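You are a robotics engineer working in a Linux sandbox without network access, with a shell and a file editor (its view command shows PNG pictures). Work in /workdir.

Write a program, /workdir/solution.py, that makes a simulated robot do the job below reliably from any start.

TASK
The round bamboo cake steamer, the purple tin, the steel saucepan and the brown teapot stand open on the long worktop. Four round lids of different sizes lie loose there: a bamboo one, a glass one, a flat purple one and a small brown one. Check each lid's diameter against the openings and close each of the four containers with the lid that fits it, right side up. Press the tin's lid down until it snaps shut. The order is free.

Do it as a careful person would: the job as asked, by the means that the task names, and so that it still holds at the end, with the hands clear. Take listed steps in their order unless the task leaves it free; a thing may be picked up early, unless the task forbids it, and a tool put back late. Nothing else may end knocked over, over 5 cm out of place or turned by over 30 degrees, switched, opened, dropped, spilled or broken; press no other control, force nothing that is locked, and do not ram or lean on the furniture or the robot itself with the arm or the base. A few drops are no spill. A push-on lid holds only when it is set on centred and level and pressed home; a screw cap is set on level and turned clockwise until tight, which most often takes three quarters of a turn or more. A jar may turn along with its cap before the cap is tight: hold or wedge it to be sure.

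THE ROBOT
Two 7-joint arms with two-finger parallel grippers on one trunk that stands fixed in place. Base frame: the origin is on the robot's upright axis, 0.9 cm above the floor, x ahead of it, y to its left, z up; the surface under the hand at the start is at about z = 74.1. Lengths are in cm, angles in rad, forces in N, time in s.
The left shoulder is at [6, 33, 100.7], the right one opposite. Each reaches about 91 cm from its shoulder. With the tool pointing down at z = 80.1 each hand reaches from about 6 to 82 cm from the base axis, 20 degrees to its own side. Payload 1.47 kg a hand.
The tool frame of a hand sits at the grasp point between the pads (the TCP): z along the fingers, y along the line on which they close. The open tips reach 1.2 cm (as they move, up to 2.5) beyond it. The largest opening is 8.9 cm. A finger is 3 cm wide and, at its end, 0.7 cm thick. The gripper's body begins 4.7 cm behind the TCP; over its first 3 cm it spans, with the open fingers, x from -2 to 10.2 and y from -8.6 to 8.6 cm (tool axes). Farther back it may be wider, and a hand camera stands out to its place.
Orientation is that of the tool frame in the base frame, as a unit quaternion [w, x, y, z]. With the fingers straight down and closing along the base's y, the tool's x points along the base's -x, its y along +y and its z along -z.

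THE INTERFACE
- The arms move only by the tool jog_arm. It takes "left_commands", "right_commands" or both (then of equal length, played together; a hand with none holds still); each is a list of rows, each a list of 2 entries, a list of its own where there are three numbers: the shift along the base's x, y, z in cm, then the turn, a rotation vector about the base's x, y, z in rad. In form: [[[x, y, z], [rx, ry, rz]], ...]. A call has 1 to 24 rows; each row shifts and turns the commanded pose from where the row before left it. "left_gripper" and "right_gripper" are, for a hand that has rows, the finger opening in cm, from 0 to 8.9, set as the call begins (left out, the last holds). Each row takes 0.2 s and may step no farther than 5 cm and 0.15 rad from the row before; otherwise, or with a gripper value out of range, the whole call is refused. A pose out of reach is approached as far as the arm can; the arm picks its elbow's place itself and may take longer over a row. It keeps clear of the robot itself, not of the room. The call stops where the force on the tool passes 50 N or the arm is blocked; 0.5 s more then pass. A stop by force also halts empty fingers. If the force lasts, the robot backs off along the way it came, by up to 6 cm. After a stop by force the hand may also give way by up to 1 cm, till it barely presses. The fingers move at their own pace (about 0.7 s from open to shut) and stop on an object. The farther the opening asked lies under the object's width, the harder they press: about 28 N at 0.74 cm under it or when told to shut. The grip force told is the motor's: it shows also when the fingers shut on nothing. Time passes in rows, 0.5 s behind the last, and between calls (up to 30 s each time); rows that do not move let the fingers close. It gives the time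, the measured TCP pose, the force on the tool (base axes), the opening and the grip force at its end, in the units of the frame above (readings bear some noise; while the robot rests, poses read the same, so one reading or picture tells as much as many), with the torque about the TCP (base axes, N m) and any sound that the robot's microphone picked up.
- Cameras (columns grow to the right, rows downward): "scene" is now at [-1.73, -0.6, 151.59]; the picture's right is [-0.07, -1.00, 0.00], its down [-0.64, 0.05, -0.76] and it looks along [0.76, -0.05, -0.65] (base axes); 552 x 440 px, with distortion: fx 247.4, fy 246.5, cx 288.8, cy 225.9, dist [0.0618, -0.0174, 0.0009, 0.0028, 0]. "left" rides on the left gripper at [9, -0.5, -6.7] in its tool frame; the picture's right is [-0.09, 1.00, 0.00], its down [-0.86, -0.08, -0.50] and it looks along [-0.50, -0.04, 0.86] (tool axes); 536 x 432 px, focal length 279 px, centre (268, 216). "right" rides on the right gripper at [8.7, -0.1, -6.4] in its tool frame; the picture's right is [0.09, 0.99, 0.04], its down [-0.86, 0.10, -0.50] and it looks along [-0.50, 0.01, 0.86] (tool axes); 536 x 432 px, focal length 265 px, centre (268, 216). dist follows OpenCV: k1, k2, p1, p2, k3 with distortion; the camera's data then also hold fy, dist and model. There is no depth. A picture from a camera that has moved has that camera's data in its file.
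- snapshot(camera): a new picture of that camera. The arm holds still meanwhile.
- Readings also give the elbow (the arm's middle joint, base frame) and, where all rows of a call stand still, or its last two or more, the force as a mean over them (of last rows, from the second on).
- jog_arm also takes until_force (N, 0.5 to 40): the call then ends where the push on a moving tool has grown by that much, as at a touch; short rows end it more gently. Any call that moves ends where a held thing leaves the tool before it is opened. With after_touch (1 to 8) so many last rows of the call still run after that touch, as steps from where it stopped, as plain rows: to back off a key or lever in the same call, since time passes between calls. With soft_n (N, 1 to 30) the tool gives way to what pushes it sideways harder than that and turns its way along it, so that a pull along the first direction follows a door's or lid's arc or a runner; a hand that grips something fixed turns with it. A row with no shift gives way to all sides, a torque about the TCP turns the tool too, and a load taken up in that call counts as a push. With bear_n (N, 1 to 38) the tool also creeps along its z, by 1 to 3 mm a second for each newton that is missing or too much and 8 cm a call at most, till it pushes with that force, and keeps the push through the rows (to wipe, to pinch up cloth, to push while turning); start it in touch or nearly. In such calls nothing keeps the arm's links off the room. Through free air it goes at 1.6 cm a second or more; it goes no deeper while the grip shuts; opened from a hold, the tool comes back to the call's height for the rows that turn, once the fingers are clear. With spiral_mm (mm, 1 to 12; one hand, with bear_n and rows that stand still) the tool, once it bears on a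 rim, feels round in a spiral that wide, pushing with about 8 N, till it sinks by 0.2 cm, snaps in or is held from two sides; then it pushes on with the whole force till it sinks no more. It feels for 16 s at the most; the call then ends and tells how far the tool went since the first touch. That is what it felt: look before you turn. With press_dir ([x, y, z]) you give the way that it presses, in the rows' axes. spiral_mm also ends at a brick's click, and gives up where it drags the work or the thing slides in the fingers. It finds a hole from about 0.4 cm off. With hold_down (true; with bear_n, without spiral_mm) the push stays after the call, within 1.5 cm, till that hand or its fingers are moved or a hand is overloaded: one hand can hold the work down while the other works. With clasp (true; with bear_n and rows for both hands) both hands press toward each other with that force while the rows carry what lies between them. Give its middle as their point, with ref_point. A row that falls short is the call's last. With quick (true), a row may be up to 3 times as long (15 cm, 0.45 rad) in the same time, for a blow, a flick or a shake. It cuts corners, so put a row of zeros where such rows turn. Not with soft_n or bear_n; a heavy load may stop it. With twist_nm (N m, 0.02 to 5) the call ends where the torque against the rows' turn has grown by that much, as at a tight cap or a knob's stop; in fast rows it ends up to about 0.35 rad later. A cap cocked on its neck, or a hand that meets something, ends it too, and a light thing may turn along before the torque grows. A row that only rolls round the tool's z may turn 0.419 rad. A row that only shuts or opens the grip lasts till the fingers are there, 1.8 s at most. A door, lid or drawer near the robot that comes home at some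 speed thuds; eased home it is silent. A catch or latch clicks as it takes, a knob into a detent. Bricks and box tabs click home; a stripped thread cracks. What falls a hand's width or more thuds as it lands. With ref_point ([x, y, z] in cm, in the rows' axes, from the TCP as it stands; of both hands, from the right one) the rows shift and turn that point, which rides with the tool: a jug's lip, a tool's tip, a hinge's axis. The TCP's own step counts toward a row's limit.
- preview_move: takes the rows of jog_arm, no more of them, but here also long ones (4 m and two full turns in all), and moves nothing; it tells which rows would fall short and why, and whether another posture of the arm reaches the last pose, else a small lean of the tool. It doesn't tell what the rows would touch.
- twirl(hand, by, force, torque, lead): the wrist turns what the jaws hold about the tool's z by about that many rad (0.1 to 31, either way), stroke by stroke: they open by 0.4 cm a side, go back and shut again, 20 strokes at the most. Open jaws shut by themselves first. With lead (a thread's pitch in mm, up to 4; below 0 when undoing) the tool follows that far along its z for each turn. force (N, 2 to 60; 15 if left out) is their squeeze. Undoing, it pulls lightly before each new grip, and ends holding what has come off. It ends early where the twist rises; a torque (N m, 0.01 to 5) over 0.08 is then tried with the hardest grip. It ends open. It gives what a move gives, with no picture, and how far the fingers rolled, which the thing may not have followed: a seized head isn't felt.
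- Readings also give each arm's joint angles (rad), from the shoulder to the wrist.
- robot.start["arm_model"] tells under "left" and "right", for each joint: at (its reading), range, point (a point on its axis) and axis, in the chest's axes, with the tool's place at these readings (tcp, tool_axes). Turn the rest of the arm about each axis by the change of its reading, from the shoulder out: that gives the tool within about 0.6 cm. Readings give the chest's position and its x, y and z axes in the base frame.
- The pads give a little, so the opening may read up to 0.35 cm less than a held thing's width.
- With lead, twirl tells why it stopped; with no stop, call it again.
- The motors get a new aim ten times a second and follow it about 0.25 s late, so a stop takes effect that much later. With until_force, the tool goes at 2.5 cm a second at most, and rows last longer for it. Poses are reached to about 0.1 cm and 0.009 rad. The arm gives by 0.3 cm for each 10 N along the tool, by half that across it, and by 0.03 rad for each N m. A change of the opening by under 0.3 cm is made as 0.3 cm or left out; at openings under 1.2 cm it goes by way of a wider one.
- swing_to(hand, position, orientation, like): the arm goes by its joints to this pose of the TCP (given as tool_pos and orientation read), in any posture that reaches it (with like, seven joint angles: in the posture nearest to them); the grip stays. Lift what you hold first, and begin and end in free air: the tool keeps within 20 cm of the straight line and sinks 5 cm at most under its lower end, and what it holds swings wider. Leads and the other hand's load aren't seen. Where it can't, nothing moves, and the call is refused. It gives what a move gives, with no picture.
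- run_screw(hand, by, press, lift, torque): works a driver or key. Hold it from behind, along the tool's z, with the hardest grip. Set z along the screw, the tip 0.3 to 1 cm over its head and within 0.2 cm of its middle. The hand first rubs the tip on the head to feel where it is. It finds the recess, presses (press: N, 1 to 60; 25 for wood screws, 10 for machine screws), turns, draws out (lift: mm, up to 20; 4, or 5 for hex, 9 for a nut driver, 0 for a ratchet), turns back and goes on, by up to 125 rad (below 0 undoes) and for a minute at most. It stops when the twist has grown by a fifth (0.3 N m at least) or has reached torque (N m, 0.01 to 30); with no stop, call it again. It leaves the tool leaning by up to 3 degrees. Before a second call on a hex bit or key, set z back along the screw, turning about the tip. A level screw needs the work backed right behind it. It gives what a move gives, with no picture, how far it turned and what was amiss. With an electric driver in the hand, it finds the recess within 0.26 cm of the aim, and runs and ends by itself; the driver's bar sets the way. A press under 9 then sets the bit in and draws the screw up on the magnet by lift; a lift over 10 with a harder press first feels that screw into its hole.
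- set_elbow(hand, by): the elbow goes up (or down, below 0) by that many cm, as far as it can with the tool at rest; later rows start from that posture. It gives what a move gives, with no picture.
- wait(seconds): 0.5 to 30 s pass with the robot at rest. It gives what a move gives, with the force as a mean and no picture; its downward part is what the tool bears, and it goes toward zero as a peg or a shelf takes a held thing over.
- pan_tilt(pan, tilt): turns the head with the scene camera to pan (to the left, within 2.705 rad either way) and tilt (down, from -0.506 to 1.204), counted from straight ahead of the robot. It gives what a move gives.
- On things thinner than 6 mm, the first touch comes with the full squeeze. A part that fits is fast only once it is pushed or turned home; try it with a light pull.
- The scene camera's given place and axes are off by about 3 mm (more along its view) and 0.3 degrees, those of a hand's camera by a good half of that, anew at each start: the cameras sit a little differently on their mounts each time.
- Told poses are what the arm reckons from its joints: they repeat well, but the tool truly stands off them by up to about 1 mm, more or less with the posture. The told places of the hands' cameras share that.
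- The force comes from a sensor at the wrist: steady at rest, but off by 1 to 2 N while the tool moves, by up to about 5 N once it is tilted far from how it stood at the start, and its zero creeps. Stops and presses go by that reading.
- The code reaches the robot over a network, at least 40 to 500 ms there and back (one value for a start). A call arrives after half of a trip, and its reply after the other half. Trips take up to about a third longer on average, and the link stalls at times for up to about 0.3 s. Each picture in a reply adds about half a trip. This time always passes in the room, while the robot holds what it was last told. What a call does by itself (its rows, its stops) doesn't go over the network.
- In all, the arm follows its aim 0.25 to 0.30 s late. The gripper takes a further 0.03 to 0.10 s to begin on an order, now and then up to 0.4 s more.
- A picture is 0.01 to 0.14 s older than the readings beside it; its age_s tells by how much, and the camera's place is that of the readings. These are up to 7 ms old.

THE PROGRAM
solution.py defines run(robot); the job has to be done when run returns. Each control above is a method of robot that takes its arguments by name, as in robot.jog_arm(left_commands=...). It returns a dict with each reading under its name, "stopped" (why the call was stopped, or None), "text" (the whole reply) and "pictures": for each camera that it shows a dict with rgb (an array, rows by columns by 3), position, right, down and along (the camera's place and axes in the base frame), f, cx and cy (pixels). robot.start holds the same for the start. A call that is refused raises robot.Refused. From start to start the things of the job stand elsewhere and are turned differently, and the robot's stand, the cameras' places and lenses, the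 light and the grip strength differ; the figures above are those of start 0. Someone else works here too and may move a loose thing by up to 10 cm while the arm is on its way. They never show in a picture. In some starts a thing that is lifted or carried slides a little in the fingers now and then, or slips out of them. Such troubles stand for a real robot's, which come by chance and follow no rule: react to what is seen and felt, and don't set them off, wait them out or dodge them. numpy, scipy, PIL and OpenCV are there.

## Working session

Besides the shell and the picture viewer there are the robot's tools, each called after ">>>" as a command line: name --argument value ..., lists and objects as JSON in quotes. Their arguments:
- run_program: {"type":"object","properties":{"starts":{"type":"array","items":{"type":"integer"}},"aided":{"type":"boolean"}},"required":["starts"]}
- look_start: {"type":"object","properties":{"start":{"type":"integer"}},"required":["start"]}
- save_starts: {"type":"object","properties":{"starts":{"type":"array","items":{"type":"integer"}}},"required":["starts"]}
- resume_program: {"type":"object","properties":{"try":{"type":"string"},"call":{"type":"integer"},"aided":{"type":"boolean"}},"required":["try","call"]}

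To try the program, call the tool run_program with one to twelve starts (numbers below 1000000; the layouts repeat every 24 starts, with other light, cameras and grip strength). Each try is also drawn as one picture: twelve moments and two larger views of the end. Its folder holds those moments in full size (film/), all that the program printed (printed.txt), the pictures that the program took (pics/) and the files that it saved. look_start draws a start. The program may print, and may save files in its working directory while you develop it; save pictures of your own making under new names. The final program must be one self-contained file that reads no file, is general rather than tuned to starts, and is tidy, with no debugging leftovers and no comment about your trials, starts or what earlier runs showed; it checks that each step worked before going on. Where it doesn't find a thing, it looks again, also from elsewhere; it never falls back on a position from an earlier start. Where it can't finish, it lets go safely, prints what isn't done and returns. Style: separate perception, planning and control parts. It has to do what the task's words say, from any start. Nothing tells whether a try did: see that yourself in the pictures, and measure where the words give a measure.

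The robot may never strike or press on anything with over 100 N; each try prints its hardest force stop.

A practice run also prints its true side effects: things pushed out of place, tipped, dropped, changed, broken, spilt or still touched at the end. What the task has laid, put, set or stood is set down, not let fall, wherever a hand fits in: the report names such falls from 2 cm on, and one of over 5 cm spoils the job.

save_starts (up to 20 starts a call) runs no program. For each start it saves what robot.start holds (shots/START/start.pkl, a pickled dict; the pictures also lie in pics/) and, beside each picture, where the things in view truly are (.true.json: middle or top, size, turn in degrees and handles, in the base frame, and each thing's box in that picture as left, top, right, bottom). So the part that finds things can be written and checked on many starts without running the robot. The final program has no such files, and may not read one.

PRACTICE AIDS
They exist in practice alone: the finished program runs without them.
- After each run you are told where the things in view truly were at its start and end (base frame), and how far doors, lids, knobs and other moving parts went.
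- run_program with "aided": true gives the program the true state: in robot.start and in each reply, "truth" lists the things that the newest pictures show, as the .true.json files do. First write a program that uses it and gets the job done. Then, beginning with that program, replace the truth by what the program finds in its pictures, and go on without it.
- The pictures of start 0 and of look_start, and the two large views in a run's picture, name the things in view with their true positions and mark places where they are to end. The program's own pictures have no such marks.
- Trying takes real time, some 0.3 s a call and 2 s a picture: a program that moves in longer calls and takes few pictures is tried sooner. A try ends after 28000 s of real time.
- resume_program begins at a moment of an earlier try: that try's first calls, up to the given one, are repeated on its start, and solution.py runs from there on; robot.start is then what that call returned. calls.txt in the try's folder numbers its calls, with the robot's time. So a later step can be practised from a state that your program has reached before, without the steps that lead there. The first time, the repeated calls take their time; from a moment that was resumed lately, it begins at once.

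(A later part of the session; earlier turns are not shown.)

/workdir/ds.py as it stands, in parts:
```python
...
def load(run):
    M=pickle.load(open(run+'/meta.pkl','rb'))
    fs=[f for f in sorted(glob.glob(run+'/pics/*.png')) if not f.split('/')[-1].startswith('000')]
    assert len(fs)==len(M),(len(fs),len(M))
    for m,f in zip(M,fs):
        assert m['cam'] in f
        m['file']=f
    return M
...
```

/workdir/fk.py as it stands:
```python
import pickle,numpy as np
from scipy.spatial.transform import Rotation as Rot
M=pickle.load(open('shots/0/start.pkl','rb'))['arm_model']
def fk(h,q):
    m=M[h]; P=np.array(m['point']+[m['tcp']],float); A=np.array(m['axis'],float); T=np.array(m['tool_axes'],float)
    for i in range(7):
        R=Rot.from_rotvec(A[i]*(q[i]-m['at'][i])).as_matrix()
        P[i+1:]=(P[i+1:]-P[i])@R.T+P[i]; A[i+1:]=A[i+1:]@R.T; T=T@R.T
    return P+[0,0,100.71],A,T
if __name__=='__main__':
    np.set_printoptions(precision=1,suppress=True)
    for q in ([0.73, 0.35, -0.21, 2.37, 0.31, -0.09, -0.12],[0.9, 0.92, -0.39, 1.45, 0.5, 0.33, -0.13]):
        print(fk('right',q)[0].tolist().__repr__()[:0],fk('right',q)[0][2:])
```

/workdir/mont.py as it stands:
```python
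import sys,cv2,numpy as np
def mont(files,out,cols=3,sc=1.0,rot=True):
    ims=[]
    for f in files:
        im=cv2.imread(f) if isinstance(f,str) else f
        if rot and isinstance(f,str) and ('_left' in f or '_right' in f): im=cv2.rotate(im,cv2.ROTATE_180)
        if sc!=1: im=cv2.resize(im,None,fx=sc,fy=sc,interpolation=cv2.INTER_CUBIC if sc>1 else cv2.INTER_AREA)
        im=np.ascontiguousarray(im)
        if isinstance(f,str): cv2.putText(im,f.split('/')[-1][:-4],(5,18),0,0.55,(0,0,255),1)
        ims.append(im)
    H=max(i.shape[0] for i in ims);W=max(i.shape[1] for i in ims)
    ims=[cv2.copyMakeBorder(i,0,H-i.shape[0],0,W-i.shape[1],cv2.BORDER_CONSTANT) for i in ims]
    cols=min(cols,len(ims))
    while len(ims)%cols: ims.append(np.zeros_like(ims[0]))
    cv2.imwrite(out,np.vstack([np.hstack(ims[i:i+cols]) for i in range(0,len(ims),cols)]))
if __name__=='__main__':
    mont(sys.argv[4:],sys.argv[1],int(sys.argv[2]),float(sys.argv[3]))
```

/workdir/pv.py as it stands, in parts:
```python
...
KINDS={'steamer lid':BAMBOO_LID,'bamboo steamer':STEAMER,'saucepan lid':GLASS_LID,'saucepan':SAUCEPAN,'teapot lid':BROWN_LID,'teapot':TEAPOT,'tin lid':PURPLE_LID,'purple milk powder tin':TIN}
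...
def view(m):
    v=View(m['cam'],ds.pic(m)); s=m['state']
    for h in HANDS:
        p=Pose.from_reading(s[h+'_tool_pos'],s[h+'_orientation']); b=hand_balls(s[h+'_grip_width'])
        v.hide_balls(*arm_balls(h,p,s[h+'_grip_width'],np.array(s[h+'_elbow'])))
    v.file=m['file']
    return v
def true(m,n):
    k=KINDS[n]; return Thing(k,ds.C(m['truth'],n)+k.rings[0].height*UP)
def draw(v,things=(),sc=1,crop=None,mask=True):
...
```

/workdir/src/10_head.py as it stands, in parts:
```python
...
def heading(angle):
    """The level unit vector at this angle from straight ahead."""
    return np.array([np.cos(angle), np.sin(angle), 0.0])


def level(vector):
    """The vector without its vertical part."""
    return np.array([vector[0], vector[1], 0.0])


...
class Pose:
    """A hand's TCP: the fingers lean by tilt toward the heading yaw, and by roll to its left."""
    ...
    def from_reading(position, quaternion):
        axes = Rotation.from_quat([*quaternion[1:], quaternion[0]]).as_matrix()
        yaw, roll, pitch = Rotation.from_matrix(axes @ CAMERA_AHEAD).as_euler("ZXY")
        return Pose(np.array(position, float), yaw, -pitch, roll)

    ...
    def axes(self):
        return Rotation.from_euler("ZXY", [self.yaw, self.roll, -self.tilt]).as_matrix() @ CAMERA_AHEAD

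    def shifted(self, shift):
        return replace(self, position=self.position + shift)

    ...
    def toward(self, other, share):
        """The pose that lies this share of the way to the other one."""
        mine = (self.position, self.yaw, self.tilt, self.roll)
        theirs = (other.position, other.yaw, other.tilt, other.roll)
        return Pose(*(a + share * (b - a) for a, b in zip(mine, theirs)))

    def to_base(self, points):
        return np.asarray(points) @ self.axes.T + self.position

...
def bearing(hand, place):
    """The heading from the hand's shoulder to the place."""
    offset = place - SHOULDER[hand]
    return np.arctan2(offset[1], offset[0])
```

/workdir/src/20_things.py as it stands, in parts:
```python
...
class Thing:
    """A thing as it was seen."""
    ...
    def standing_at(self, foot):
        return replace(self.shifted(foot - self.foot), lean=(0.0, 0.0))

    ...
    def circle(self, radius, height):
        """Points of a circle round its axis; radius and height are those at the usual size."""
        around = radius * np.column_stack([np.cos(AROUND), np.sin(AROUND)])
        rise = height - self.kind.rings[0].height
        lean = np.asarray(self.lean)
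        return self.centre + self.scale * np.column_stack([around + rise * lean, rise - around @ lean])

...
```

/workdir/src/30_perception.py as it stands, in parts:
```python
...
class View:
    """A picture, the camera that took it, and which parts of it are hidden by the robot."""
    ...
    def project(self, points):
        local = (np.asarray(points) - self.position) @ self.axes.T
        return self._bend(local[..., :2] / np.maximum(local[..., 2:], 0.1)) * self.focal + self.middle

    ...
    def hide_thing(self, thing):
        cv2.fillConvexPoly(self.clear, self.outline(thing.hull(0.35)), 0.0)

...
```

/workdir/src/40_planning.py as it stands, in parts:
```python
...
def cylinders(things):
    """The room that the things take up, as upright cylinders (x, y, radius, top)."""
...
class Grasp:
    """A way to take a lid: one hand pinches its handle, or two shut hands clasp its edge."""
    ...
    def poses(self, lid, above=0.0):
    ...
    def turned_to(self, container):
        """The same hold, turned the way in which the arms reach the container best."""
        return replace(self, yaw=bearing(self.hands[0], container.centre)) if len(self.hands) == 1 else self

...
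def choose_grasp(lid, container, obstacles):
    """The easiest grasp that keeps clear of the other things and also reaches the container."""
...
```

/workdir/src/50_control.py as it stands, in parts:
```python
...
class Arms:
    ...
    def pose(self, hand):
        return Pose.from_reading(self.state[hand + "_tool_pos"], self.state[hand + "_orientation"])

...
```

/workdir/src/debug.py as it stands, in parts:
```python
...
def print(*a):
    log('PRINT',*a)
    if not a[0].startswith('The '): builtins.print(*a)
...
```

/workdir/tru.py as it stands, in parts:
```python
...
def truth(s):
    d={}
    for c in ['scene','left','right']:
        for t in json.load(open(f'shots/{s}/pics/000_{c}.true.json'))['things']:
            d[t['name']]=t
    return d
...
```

```bash
cd /workdir && cat tru.py ds.py pv.py; ls shots
```

```text
import json,glob
def truth(s):
    d={}
    for c in ['scene','left','right']:
        for t in json.load(open(f'shots/{s}/pics/000_{c}.true.json'))['things']:
            d[t['name']]=t
    return d
if __name__=='__main__':
    names=set()
    for s in range(24): names|=set(truth(s))
    for n in sorted(names):
        print(n)
        for s in range(24):
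            t=truth(s).get(n)
            if t: print(' ',s,t['centre'],t['size'],t['yaw'],t['tilt'],t['foot_top_z'],t.get('handles',''), {k:v for k,v in t.items() if k not in('name','centre','size','yaw','tilt','foot_top_z','handles','box')} or '')
import pickle,glob,json,cv2,numpy as np
def load(run):
    M=pickle.load(open(run+'/meta.pkl','rb'))
    fs=[f for f in sorted(glob.glob(run+'/pics/*.png')) if not f.split('/')[-1].startswith('000')]
    assert len(fs)==len(M),(len(fs),len(M))
    for m,f in zip(M,fs):
        assert m['cam'] in f
        m['file']=f
    return M
def pic(m):
    f=m if isinstance(m,str) else m['file']
    p=json.load(open(f[:-4]+'.json'))
    p={k:(np.array(v) if isinstance(v,list) else v) for k,v in p.items()}
    p['rgb']=cv2.imread(f)[:,:,::-1].copy()
    return p
NAMES=['steamer lid','bamboo steamer','saucepan lid','saucepan','teapot lid','teapot','tin lid','purple milk powder tin']
def C(T,n):
    t=T[n]; c=np.array(t['centre'],float); c[2]=(t['foot_top_z'][0]+t['foot_top_z'][1]+t['centre'][2])/3-t['size'][2]/2 if t['tilt']==0 else t['centre'][2]-t['size'][2]/2
    if n=='saucepan':
        d=np.array(t['handles'][0])-c; d[2]=0; c=c-8.3*d/np.linalg.norm(d)
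    if n=='teapot': a=np.radians(t['yaw']); c=c+0.4*np.array([np.cos(a),np.sin(a),0])
    return c
import glob,ds,os
from mont import mont
exec(''.join(open(f).read() for f in sorted(glob.glob('/workdir/src/[1-4]*.py'))))
np.set_printoptions(precision=2,suppress=True,linewidth=200)
KINDS={'steamer lid':BAMBOO_LID,'bamboo steamer':STEAMER,'saucepan lid':GLASS_LID,'saucepan':SAUCEPAN,'teapot lid':BROWN_LID,'teapot':TEAPOT,'tin lid':PURPLE_LID,'purple milk powder tin':TIN}
NAME={v:k for k,v in KINDS.items()}
RUNS=[r for r in sorted(glob.glob('runs/009_*')+glob.glob('runs/011_*'))]
def view(m):
    v=View(m['cam'],ds.pic(m)); s=m['state']
    for h in HANDS:
        p=Pose.from_reading(s[h+'_tool_pos'],s[h+'_orientation']); b=hand_balls(s[h+'_grip_width'])
        v.hide_balls(*arm_balls(h,p,s[h+'_grip_width'],np.array(s[h+'_elbow'])))
    v.file=m['file']
    return v
def true(m,n):
    k=KINDS[n]; return Thing(k,ds.C(m['truth'],n)+k.rings[0].height*UP)
def draw(v,things=(),sc=1,crop=None,mask=True):
    im=cv2.imread(v.file)
    if mask: im[v.clear<0.9]=im[v.clear<0.9]*0.7+np.array([0,0,70])
    im=cv2.resize(im,None,fx=sc,fy=sc,interpolation=cv2.INTER_CUBIC)
    for t in things:
        for r in t.kind.rings:
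            for p in v.project(t.circle(r.radius,r.height)[::2]):
                if abs(p).max()<2000: cv2.circle(im,tuple(np.round(((p+.5)*sc-.5)*16).astype(int)),12,(0,255,0),-1,cv2.LINE_AA,4)
    if crop:
        c=(v.project(things[0].centre)*sc); im=cv2.getRectSubPix(im,(crop,crop),(float(round(c[0])),float(round(c[1]))))
    return im
0
1
10
1000
1001
1002
11
12
123456
13
14
15
16
17
18
19
2
20
21
22
23
24
25
3
4
48
49
5
500000
5003
6
7
77777
8
9
999999
```

```bash
cd /workdir && nproc && cat > lay.py <<'E'
from pv import *
from tru import truth
from fk import M
def layout(s):
    T=truth(s); out={}
    for n,k in KINDS.items():
        if n not in T:
            for alt in (s+24,s+48):
                if os.path.exists(f'shots/{alt}') and n in truth(alt): T[n]=truth(alt)[n]
        if n not in T: return None
        out[k]=Thing(k,ds.C(T,n)+k.rings[0].height*UP,turn=T[n]['yaw']*DEG)
    return out
LAY={s:layout(s) for s in range(24)}; LAY={s:l for s,l in LAY.items() if l}
def rod(a,t):
    K=np.array([[0,-a[2],a[1]],[a[2],0,-a[0]],[-a[1],a[0],0]]); return np.eye(3)+np.sin(t)*K+(1-np.cos(t))*K@K
_M={h:(np.array(m['point']+[m['tcp']],float)+[0,0,100.71],np.array(m['axis'],float),np.array(m['tool_axes'],float),np.array(m['at']),np.array(m['range'])) for h,m in ((h,M[h]) for h in HANDS)}
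def fk(h,q):
    P,A,T,at,_=_M[h]; P=P.copy();A=A.copy()
    for i in range(7):
        R=rod(A[i],q[i]-at[i]).T
        P[i+1:]=(P[i+1:]-P[i])@R+P[i]; A[i+1:]=A[i+1:]@R; T=T@R
    return P,A,T
def je(h,q,pos,axes):
    P,A,T=fk(h,q); D=axes@T
    return np.vstack([np.cross(A,P[-1]-P[:7]).T/20,A.T]),np.concatenate([(pos-P[-1])/20,np.array([D[2,1]-D[1,2],D[0,2]-D[2,0],D[1,0]-D[0,1]])/2]),P
def solve(h,pose,q,n=30,like=None):
    q=np.array(q,float); ax=pose.axes
    for i in range(n):
        J,e,P=je(h,q,pose.position,ax)
        Ji=J.T@np.linalg.inv(J@J.T+1e-5*np.eye(6)); d=Ji@e
        if like is not None and i<n-4:
            g=like-q; d+=0.6*(g-Ji@J@g)
        q+=d*min(1,0.3/(np.abs(d).max()+1e-9))
    return q,J,e,P
def follow(h,poses,q,step=1.5):
    s=9; lim=9; ey=[]; q5=0
    for a,b in zip(poses,poses[1:]):
        n=int(max(np.linalg.norm(b.position-a.position)/step,abs(b.yaw-a.yaw)/0.08,abs(b.tilt-a.tilt)/0.08))+1
        for i in range(1,n+1):
            q,J,e,P=solve(h,a.toward(b,i/n),q,2); s=min(s,np.linalg.svd(J)[1][-1]); R=_M[h][4]
            lim=min(lim,(q-R[:,0]).min(),(R[:,1]-q).min()); ey.append(SIDE[h]*P[3,1]); q5=max(q5,abs(q[4]))
    return q,s,lim,max(ey),q5
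def like_for(h,pose,twist=0.0):
    b=bearing(h,pose.position); return np.array([-SIDE[h]*b+twist,0.2,-twist,2.0,0,0.4,SIDE[h]*(pose.yaw-b)])
E
cat > t12.py <<'E'
from lay import *
from multiprocessing import Pool
def ev(a):
    tilt,twist,H,low=a; res=[]
    for s,L in LAY.items():
        lid,tin=L[PURPLE_LID],L[TIN]; g=Grasp(HANDS,0.0,tilt*DEG)
        d=level(lid.foot-tin.foot); d/=np.linalg.norm(d)
        feet=[tin.foot+H*UP,tin.foot+H*UP+13*d]+([tin.foot+low*UP+15*d] if low else [])+[lid.foot+4*UP,lid.foot]
        for h in HANDS:
            ps=[g.poses(lid.standing_at(f))[h] for f in feet]
            l=like_for(h,ps[0],twist); l[6]=0
            q=solve(h,ps[0],l,20,l)[0]
            q,sm,lim,ey,q5=follow(h,ps,q)
            res.append((sm,lim,ey,q5))
    r=np.array(res); return a,np.percentile(r[:,0],[0,10,50]).round(3),r[:,1].min().round(2),r[:,2].max().round(),r[:,3].max().round(2)
print(len(LAY))
np.set_printoptions(precision=3)
with Pool(4) as p:
    for r in p.imap(ev,[(t,w,19,low) for t in (36,40,45,52) for w in (-1.0,0,1.0) for low in (0,9)]): print(*r)
E
OMP_NUM_THREADS=1 python t12.py
```

```text
2
24
(36, -1.0, 19, 0) [0.088 0.102 0.165] 0.22 51.0 0.59
(36, -1.0, 19, 9) [0.141 0.159 0.194] 0.22 50.0 0.47
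(36, 0, 19, 0) [0.038 0.073 0.111] 0.4 53.0 2.65
(36, 0, 19, 9) [0.048 0.096 0.144] 0.38 53.0 2.62
(36, 1.0, 19, 0) [0.012 0.058 0.111] 0.35 33.0 2.7
(36, 1.0, 19, 9) [0.026 0.066 0.135] 0.33 33.0 2.73
(40, -1.0, 19, 0) [0.081 0.096 0.159] 0.19 51.0 0.53
(40, -1.0, 19, 9) [0.113 0.137 0.198] 0.19 51.0 0.46
(40, 0, 19, 0) [0.048 0.076 0.114] 0.2 55.0 2.86
(40, 0, 19, 9) [0.013 0.074 0.129] 0.31 56.0 2.7
(40, 1.0, 19, 0) [0.012 0.056 0.109] 0.16 33.0 2.89
(40, 1.0, 19, 9) [0.036 0.065 0.131] 0.13 33.0 2.92
(45, -1.0, 19, 0) [0.074 0.095 0.153] 0.16 52.0 0.48
(45, -1.0, 19, 9) [0.076 0.1   0.164] 0.17 52.0 0.5
(45, 0, 19, 0) [0.071 0.091 0.142] 0.17 57.0 0.71
(45, 0, 19, 9) [0.071 0.093 0.144] 0.16 57.0 0.67
(45, 1.0, 19, 0) [0.009 0.044 0.098] -0.01 38.0 3.07
(45, 1.0, 19, 9) [0.012 0.057 0.107] -0.04 38.0 3.09
(52, -1.0, 19, 0) [0.107 0.123 0.159] 0.16 53.0 0.66
(52, -1.0, 19, 9) [0.107 0.123 0.159] 0.16 52.0 0.68
(52, 0, 19, 0) [0.108 0.123 0.154] 0.16 52.0 0.67
(52, 0, 19, 9) [0.108 0.123 0.154] 0.16 52.0 0.69
(52, 1.0, 19, 0) [0.088 0.12  0.139] -0.15 45.0 3.21
(52, 1.0, 19, 9) [0.048 0.116 0.139] -0.15 45.0 3.2
```

```bash
cd /workdir && sed -i 's/r\[:,2\].max().round(),/r[::2,2].max().round(),r[1::2,2].max().round(),r[::2,0].min().round(3),r[1::2,0].min().round(3),/; s/Pool(4)/Pool(2)/; s/for t in (36,40,45,52) for w in (-1.0,0,1.0) for low in (0,9)/for t in (40,45) for w in (-1.6,-1.0,-0.5) for low in (0,9)/' t12.py && OMP_NUM_THREADS=1 python t12.py
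```

```text
24
(40, -1.6, 19, 0) [0.029 0.069 0.131] 0.05 49.0 43.0 0.078 0.029 2.42
(40, -1.6, 19, 9) [0.088 0.108 0.165] 0.21 48.0 43.0 0.108 0.088 1.05
(40, -1.0, 19, 0) [0.081 0.096 0.159] 0.19 51.0 41.0 0.117 0.081 0.53
(40, -1.0, 19, 9) [0.113 0.137 0.198] 0.19 51.0 41.0 0.146 0.113 0.46
(40, -0.5, 19, 0) [0.083 0.099 0.154] 0.2 55.0 39.0 0.121 0.083 0.75
(40, -0.5, 19, 9) [0.109 0.132 0.172] 0.19 54.0 39.0 0.133 0.109 0.68
(45, -1.6, 19, 0) [0.068 0.087 0.132] 0.17 51.0 43.0 0.075 0.068 0.92
(45, -1.6, 19, 9) [0.073 0.092 0.151] 0.18 50.0 43.0 0.088 0.073 0.85
(45, -1.0, 19, 0) [0.074 0.095 0.153] 0.16 52.0 42.0 0.105 0.074 0.48
(45, -1.0, 19, 9) [0.076 0.1   0.164] 0.17 52.0 42.0 0.108 0.076 0.5
(45, -0.5, 19, 0) [0.074 0.095 0.156] 0.16 54.0 40.0 0.109 0.074 0.53
(45, -0.5, 19, 9) [0.075 0.098 0.159] 0.16 53.0 40.0 0.109 0.075 0.55
```

```bash
cd /workdir && for s in 1 2 3 4 5 6 7 10 11 26; do echo -n "$s: "; grep ' change ' runs/014_start$s/log.txt | awk '{printf "%s%s ", ($3!=p? "|" substr($3,1,3) " " $4 " ":""), $5; p=$3}' | cut -c1-330; echo; done
```

```text
1: |ste #30 0.00 0.06 0.00 |sau #52 0.01 0.07 0.09 |tea #74 0.01 0.03 0.08 |tin #106 0.02 0.09 0.08 

2: |ste #18 0.01 0.15 0.04 |sau #40 0.01 0.02 0.13 |tea #62 0.04 0.37 0.03 0.37 0.03 0.35 0.03 0.22 0.07 |tin #110 0.06 0.09 0.12 

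3: |ste #22 0.01 |sau #96 0.01 0.04 0.09 |tea #127 0.01 0.04 0.30 |tin #163 0.03 0.08 0.07 

4: |ste #18 0.00 0.05 0.01 |sau #40 0.01 0.04 0.05 |tea #68 0.01 0.03 0.05 |tin #95 0.02 0.03 0.04 

5: |ste #18 0.01 0.05 0.01 |sau #40 0.01 0.04 0.01 0.05 0.01 0.06 0.01 0.06 0.01 0.05 0.01 0.05 0.01 0.04 0.01 0.06 0.13 |tea #129 0.02 0.04 0.11 |tin #156 0.03 0.05 0.04 

6: |ste #18 0.00 |sau #92 0.01 0.04 0.03 |tea #141 0.01 0.02 0.05 |tin #177 0.02 0.03 0.04 

7: |ste #18 0.00 0.05 0.00 |sau #40 0.03 0.10 0.10 |tea #62 0.00 0.22 0.37 0.00 0.23 0.38 0.00 0.20 0.45 0.00 0.15 0.56 0.00 0.09 0.49 0.00 0.04 0.31 0.00 0.03 0.17 |tin #137 0.01 0.04 0.08 

10: |ste #18 0.01 0.06 0.01 |sau #46 0.01 0.09 0.15 |tea #68 0.03 0.06 0.05 |tin #112 0.02 0.06 0.07 

11: |ste #18 0.03 0.04 0.02 |sau #46 0.02 0.03 0.26 |tea #80 0.04 0.06 0.08 |tin #107 0.10 0.09 0.15 

26: |ste #33 0.00 0.06 0.00 |sau #57 0.01 0.02 0.01 0.01 0.00 0.01 0.00 0.01 0.01 0.02 0.00 0.02 0.01 0.02 0.00 0.01 0.00 0.01 0.00 0.01 0.00 0.02 0.00 0.02 0.01 0.02 0.00 0.01 0.01 0.02 0.00 0.01 0.00 0.01 0.00 0.01 0.00 0.01 0.00 0.02 0.00 0.01 0.01 0.01 0.02 |tea #283 0.01 0.02 0.04 |tin #328 0.00 0.05 0.02 
```

```bash
cd /workdir && cat > t13.py <<'E'
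from pv import *
ims=[]
for run,n,ids in (('014_start2','teapot',(59,62,63)),('014_start7','teapot',(59,63,64)),('014_start11','saucepan',(43,47,48))):
    M=ds.load('runs/'+run)
    for i in ids:
        v=view(M[i]); ims.append(draw(v,[true(M[i],n)],4,330))
mont(ims,'v/ch.png',3,1,rot=False)
E
python t13.py
```

```text
(no output)
```

View /workdir/v/ch.png

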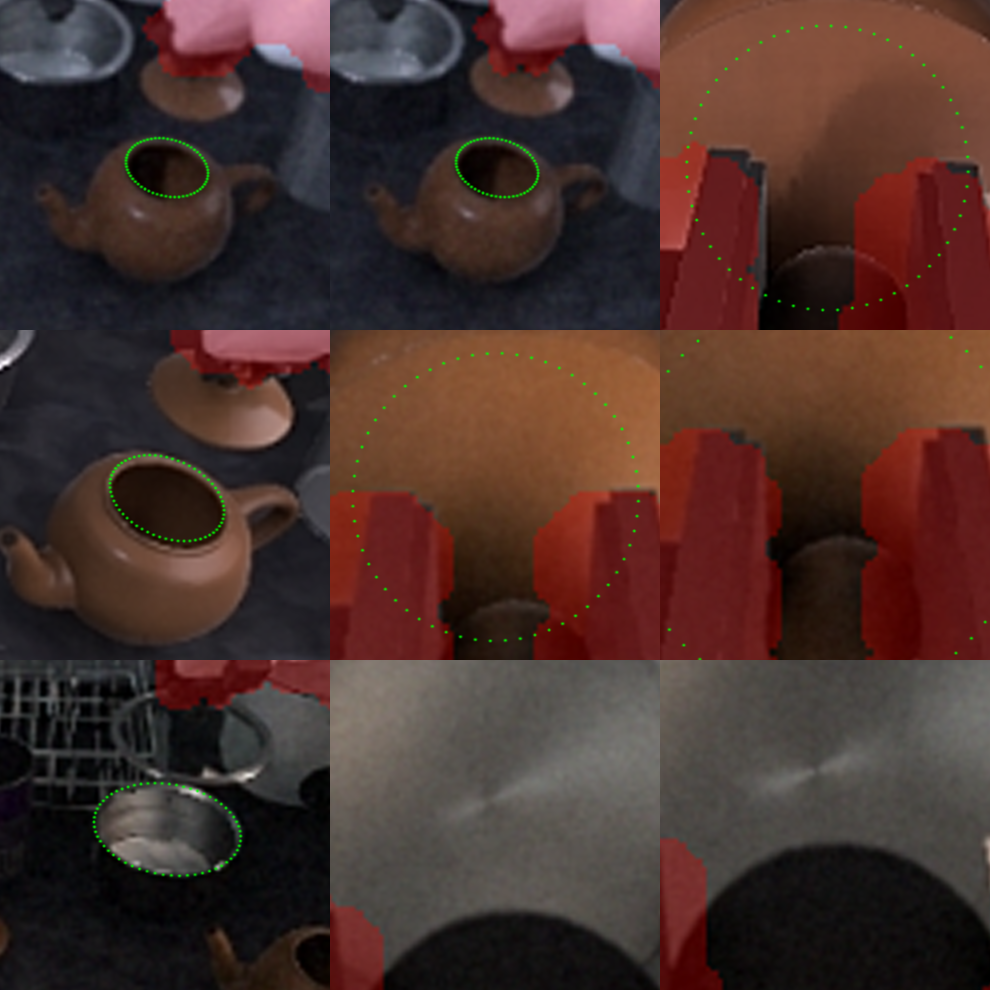

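```bash
cd /workdir && cat > t13.py <<'E'
from pv import *
ims=[]
for run,n,i0 in (('014_start2','teapot',62),('014_start7','teapot',62),('014_start11','saucepan',46)):
    M=ds.load('runs/'+run)
    for i in [i for i in range(i0,i0+30) if M[i]['cam']=='scene'][:3]:
        v=view(M[i]); v.hide_thing(Thing(KINDS[M[i]['held'][0]],np.array(M[i]['held'][1]))); ims.append(draw(v,[true(M[i],n)],4,330))
mont(ims,'v/ch.png',3,1,rot=False)
E
python t13.py
```

```text
(no output)
```

View /workdir/v/ch.png

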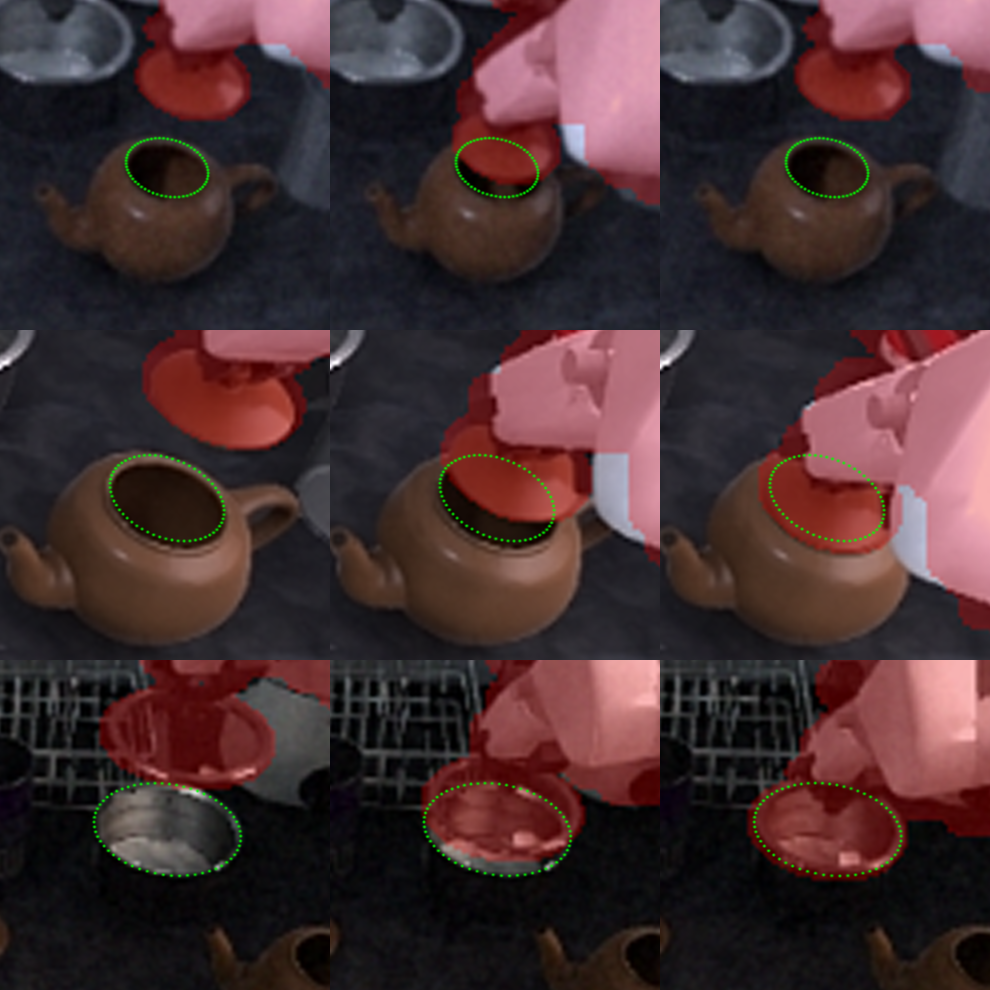

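```bash
cd /workdir && cat > t13.py <<'E'
from pv import *
ims=[]
for run,i0 in (('014_start7',66),('014_start2',65),('013_start0',13),('014_start4',29),('014_start6',13),('014_start4',95)):
    M=ds.load('runs/'+run)
    i=[i for i in range(i0,i0+30) if i<len(M) and M[i]['cam']=='scene'][0]
    v=view(M[i]); s=M[i]['state']; h=min(HANDS,key=lambda h:s[h+'_tool_pos'][2]); p=Pose.from_reading(s[h+'_tool_pos'],s[h+'_orientation'])
    im=draw(v,[],2); c=v.project(p.to_base([0,0,-16]))*2
    for z in (0,-10,-20):
        for x,col in ((0,(255,0,0)),(-7,(0,255,0))):
            cv2.circle(im,tuple((v.project(p.to_base([x,0,z]))*2).round().astype(int)),3,col,-1)
    ims.append(cv2.getRectSubPix(im,(440,440),(float(c[0]),float(c[1])))); print(run,i,s[h+'_joint angles'])
mont(ims,'v/ch.png',3,1,rot=False)
E
python t13.py
```

```text
014_start7 66 [-0.33, -0.393, 0.365, 2.789, 0.438, 0.209, -0.302]
014_start2 65 [-0.866, -0.157, 1.068, 2.382, 0.349, 0.33, -0.25]
013_start0 13 [-0.084, 0.396, 0.291, 2.051, -0.778, 0.984, 2.302]
014_start4 30 [0.035, -0.026, 0.476, 2.375, -0.759, 0.663, 1.642]
014_start6 13 [-0.047, 0.154, -0.405, 2.337, 0.726, 0.946, -2.335]
014_start4 95 [0.515, 0.562, -0.12, 1.525, 0.504, 0.246, -0.045]
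```

View /workdir/v/ch.png

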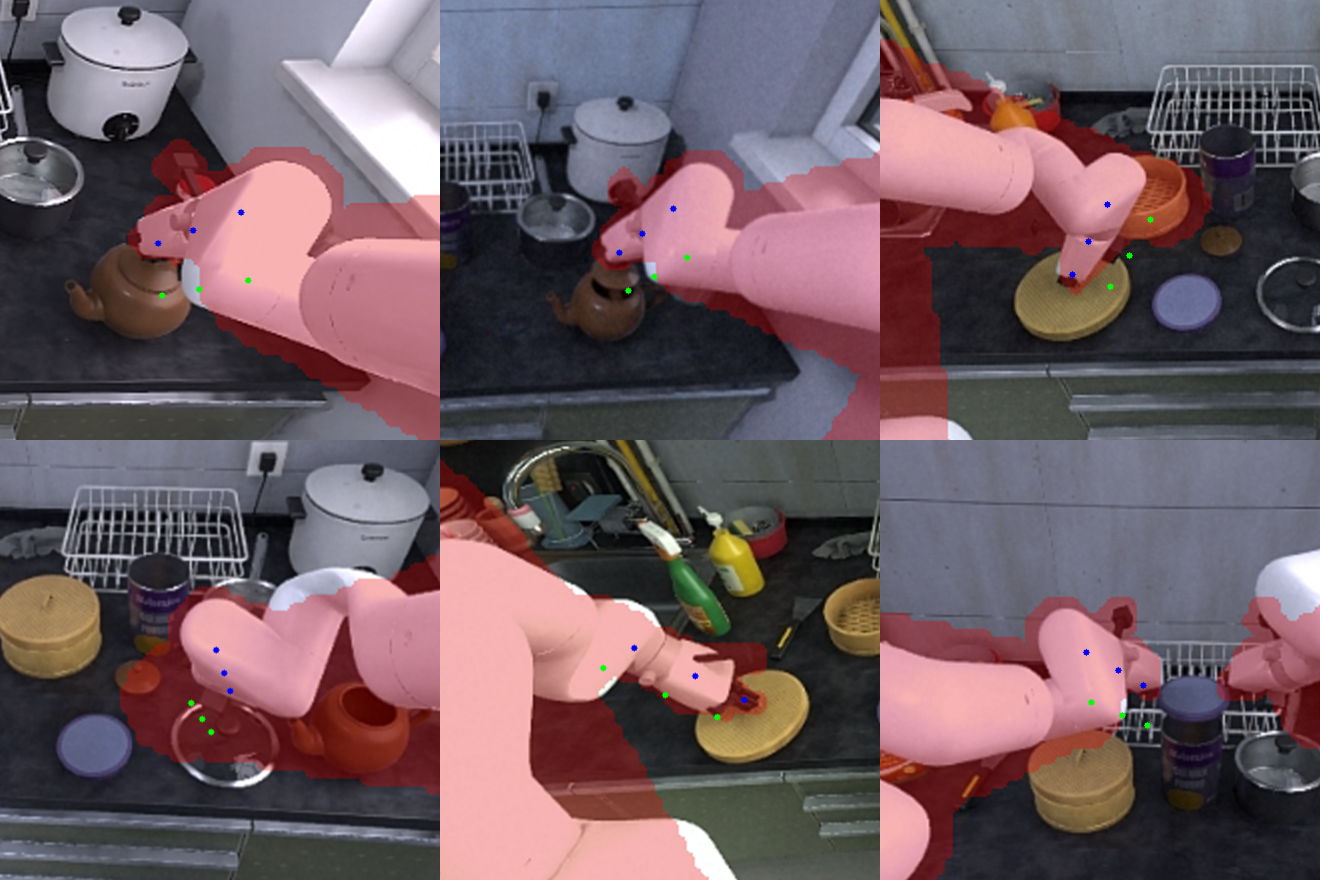

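```bash
cd /workdir && cat > t14.py <<'E'
from lay import *
import random
g=np.mgrid[-36:16:1.0,-16:16.1:1,-16:16.1:1]; G=g.reshape(3,-1).T
def unit(v): return v/np.linalg.norm(v)
def frames(h,q):
    P,A,T=fk(h,q); f=A[4]*np.sign(A[4]@(P[5]-P[3])); u=A[2]*np.sign(A[2]@(P[3]-P[0])); z=T[2]
    return {'3':(P[2],np.array([u,A[3],np.cross(u,A[3])])),'4':(P[5],np.array([f,A[3],np.cross(f,A[3])])),'5':(P[5],np.array([f,A[5],np.cross(f,A[5])])),'6':(P[5],np.array([z,A[5],np.cross(z,A[5])]))}
cnt={}; seen={}
for run in sorted(glob.glob('runs/014_*')+glob.glob('runs/011_*')):
    Ms=[m for m in ds.load(run) if m['cam']=='scene']; last={}
    for m in Ms:
        v=None
        for h in HANDS:
            q=np.array(m['state'][h+'_joint angles'])
            if any(np.abs(q-o).max()<0.25 for o in last.setdefault(h,[])): continue
            last[h].append(q); v=v or View('scene',ds.pic(m))
            dark=cv2.erode((v.colours.min(axis=2)<0.27).astype(np.float32),np.ones((2,2)))
            for k,(o,F) in frames(h,q).items():
                px=v.project(G@F+o).round().astype(int); ok=(px>=0).all(1)&(px[:,0]<552)&(px[:,1]<dark.shape[0])&(px[:,0]<dark.shape[1])
                c=cnt.setdefault((h,k),np.zeros(len(G))); c[ok]+=dark[px[ok,1],px[ok,0]]
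ims=[]
for h in HANDS:
  for k in '456':
    V=(cnt[h,k]<2).reshape(g.shape[1:])
    for sl in (V[:,:,16].T,V[:,16,:].T, V[36].T,V[26].T):
        im=cv2.resize((sl*200).astype(np.uint8),None,fx=5,fy=5,interpolation=cv2.INTER_NEAREST); im=cv2.cvtColor(im,cv2.COLOR_GRAY2BGR)
        im[82,:]=(0,0,255); im[:,182 if sl.shape[1]>40 else 82]=(0,0,255); im[7::25,7::25]=(0,255,0); cv2.putText(im,h[0]+k,(2,12),0,0.4,(0,255,255)); ims.append(im)
mont(ims,'v/ch.png',4,1,rot=False)
for h in HANDS:
    P,A,T=fk(h,[0,0,0,np.pi/2,0,0,0]); print(P,A)
E
OMP_NUM_THREADS=1 python t14.py
```

```text
[[  6.    33.   100.71]
 [  6.    33.   100.71]
 [  6.    33.   130.01]
 [ 11.25  33.   130.01]
 [ 45.5   32.99 137.76]
 [ 45.5   32.99 137.76]
 [ 55.19  33.   145.36]
 [ 70.17  33.01 145.37]] [[ 0.  0. -1.]
 [ 0.  1.  0.]
 [-0.  0. -1.]
 [ 0.  1.  0.]
 [-1. -0.  0.]
 [ 0.  1.  0.]
 [-1.  0.  0.]]
[[  6.   -33.   100.71]
 [  6.   -33.   100.71]
 [  6.   -33.   130.01]
 [ 11.25 -33.   130.01]
 [ 45.51 -33.01 137.76]
 [ 45.51 -33.01 137.76]
 [ 55.2  -33.01 145.36]
 [ 70.18 -33.   145.37]] [[ 0.  0.  1.]
 [ 0.  1.  0.]
 [ 0.  0.  1.]
 [ 0.  1. -0.]
 [ 1. -0. -0.]
 [ 0.  1. -0.]
 [ 1. -0. -0.]]
```

View /workdir/v/ch.png

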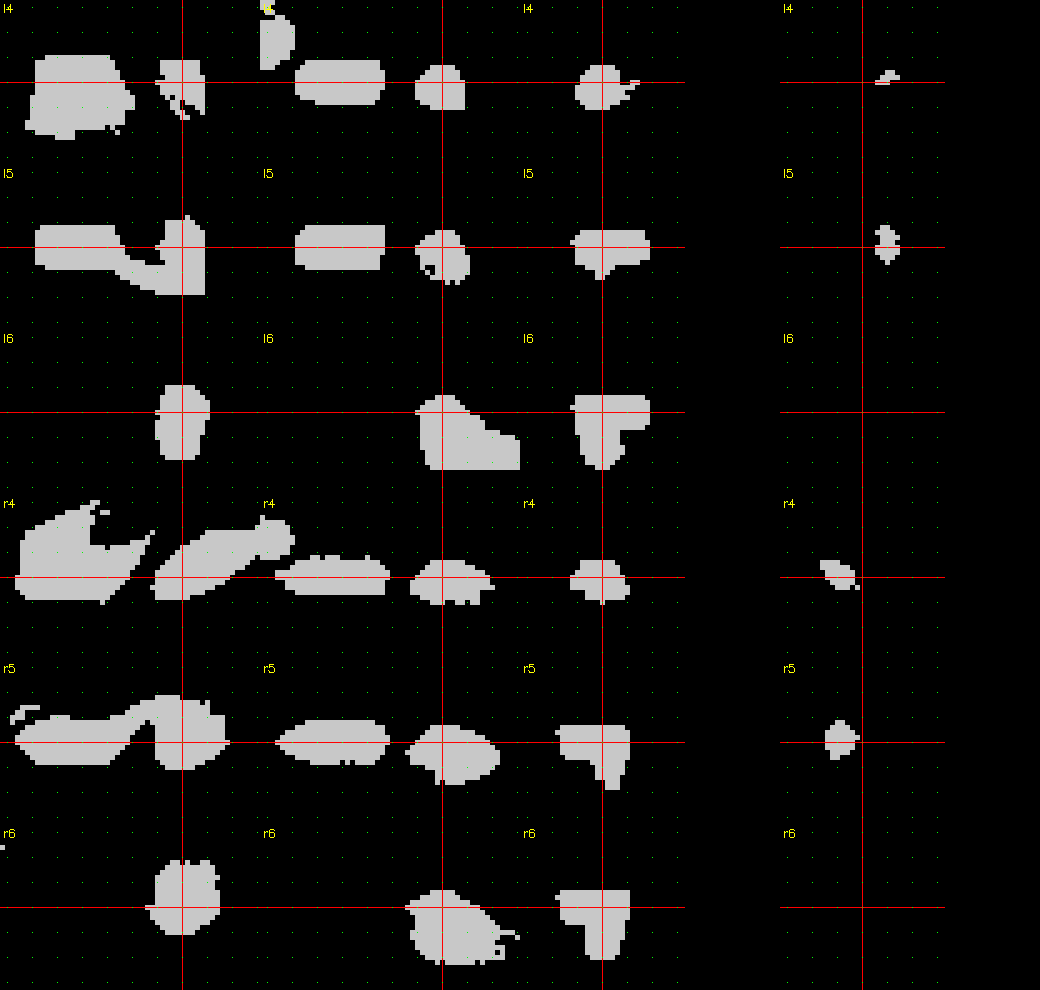

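```bash
cd /workdir && cat > t15.py <<'E'
from lay import *
from multiprocessing import Pool
import pv
def ev(a):
    (lk,ck),t0,twist=a; res=[]; rng=np.random.default_rng(1); pv.CAMERA_DOWN=t0*DEG; pv.CARRY_HEIGHT=ck.body[1]+4; none=0
    for s,L in list(LAY.items())*2:
        L=dict(L)
        if len(res)+none>=24:
            k=(lk,ck)[rng.integers(2)]; L[k]=L[k].shifted(rng.uniform(5,9)*heading(rng.uniform(0,7)))
        L[lk]=replace(L[lk],turn=L[lk].turn); lid,c=L[lk],L[ck]
        try: g=pv.choose_grasp(lid,c,cylinders([t for k,t in L.items() if k!=lk]))
        except StepFailed: none+=1; continue
        h=g.hands[0]; H=ck.body[1]+3; g2=g.turned_to(c)
        ps=[g2.poses(lid.standing_at(c.foot+H*UP))[h],g.poses(lid,H)[h],g.poses(lid)[h]]
        l=like_for(h,ps[0],twist)
        q=solve(h,ps[0],l,20,l)[0]
        q,sm,lim,ey,q5=follow(h,ps,q)
        res.append((sm,lim,ey*(h=='right'),q5,g.tilt/DEG,ey*(h=='left')))
    r=np.array(res); return lk.name,t0,twist,'none',none,'s',np.percentile(r[:,0],[0,5,10,50]).round(3),'lim',r[:,1].min().round(2),'ey',r[:,2].max().round(),r[:,5].max().round(),'q5',r[:,3].max().round(2),'tilt',np.percentile(r[:,4],[50,90,100])
np.set_printoptions(precision=3)
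with Pool(2) as p:
    for r in p.imap(ev,[(k,t,w) for k in ((BAMBOO_LID,STEAMER),(GLASS_LID,SAUCEPAN),(BROWN_LID,TEAPOT)) for t in (15,22,30) for w in (-1.0,0)]): print(*r)
E
OMP_NUM_THREADS=1 python t15.py
```

```text
bamboo lid 15 -1.0 none 0 s [0.112 0.129 0.142 0.192] lim 0.3 ey 0.0 51.0 q5 0.77 tilt [15. 20. 25.]
bamboo lid 15 0 none 0 s [0.132 0.158 0.167 0.197] lim 0.27 ey 0.0 41.0 q5 0.76 tilt [15. 20. 25.]
bamboo lid 22 -1.0 none 0 s [0.029 0.066 0.081 0.114] lim 0.25 ey 0.0 52.0 q5 1.13 tilt [22. 22. 27.]
bamboo lid 22 0 none 0 s [0.039 0.073 0.075 0.12 ] lim 0.18 ey 0.0 42.0 q5 0.85 tilt [22. 22. 27.]
bamboo lid 30 -1.0 none 0 s [0.002 0.013 0.017 0.103] lim 0.17 ey 0.0 56.0 q5 2.36 tilt [30. 30. 30.]
bamboo lid 30 0 none 0 s [0.01  0.019 0.021 0.116] lim 0.09 ey 0.0 46.0 q5 2.01 tilt [30. 30. 30.]
glass lid 15 -1.0 none 0 s [0.096 0.111 0.148 0.234] lim 0.53 ey 39.0 0.0 q5 1.23 tilt [15. 25. 35.]
glass lid 15 0 none 0 s [0.103 0.164 0.168 0.234] lim 0.53 ey 34.0 0.0 q5 0.99 tilt [15. 25. 35.]
glass lid 22 -1.0 none 0 s [0.033 0.047 0.074 0.154] lim 0.42 ey 39.0 0.0 q5 1.29 tilt [22.  23.5 37. ]
glass lid 22 0 none 0 s [0.057 0.071 0.092 0.156] lim 0.42 ey 35.0 0.0 q5 1.02 tilt [22.  23.5 37. ]
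glass lid 30 -1.0 none 0 s [0.005 0.007 0.007 0.129] lim 0.42 ey 39.0 0.0 q5 1.96 tilt [30. 30. 35.]
glass lid 30 0 none 0 s [0.013 0.019 0.019 0.148] lim 0.32 ey 35.0 0.0 q5 1.47 tilt [30. 30. 35.]
brown lid 15 -1.0 none 2 s [0.057 0.198 0.209 0.241] lim 0.42 ey 40.0 0.0 q5 1.28 tilt [15. 20. 35.]
brown lid 15 0 none 2 s [0.113 0.253 0.263 0.351] lim 0.4 ey 34.0 0.0 q5 0.66 tilt [15. 20. 35.]
brown lid 22 -1.0 none 1 s [0.012 0.089 0.173 0.209] lim 0.22 ey 39.0 0.0 q5 1.16 tilt [22. 22. 42.]
brown lid 22 0 none 1 s [0.011 0.245 0.267 0.297] lim 0.28 ey 34.0 0.0 q5 0.87 tilt [22. 22. 42.]
brown lid 30 -1.0 none 1 s [0.036 0.107 0.119 0.139] lim 0.18 ey 37.0 0.0 q5 1.84 tilt [30. 30. 50.]
brown lid 30 0 none 1 s [0.062 0.115 0.173 0.192] lim 0.15 ey 36.0 0.0 q5 1.16 tilt [30. 30. 50.]
```

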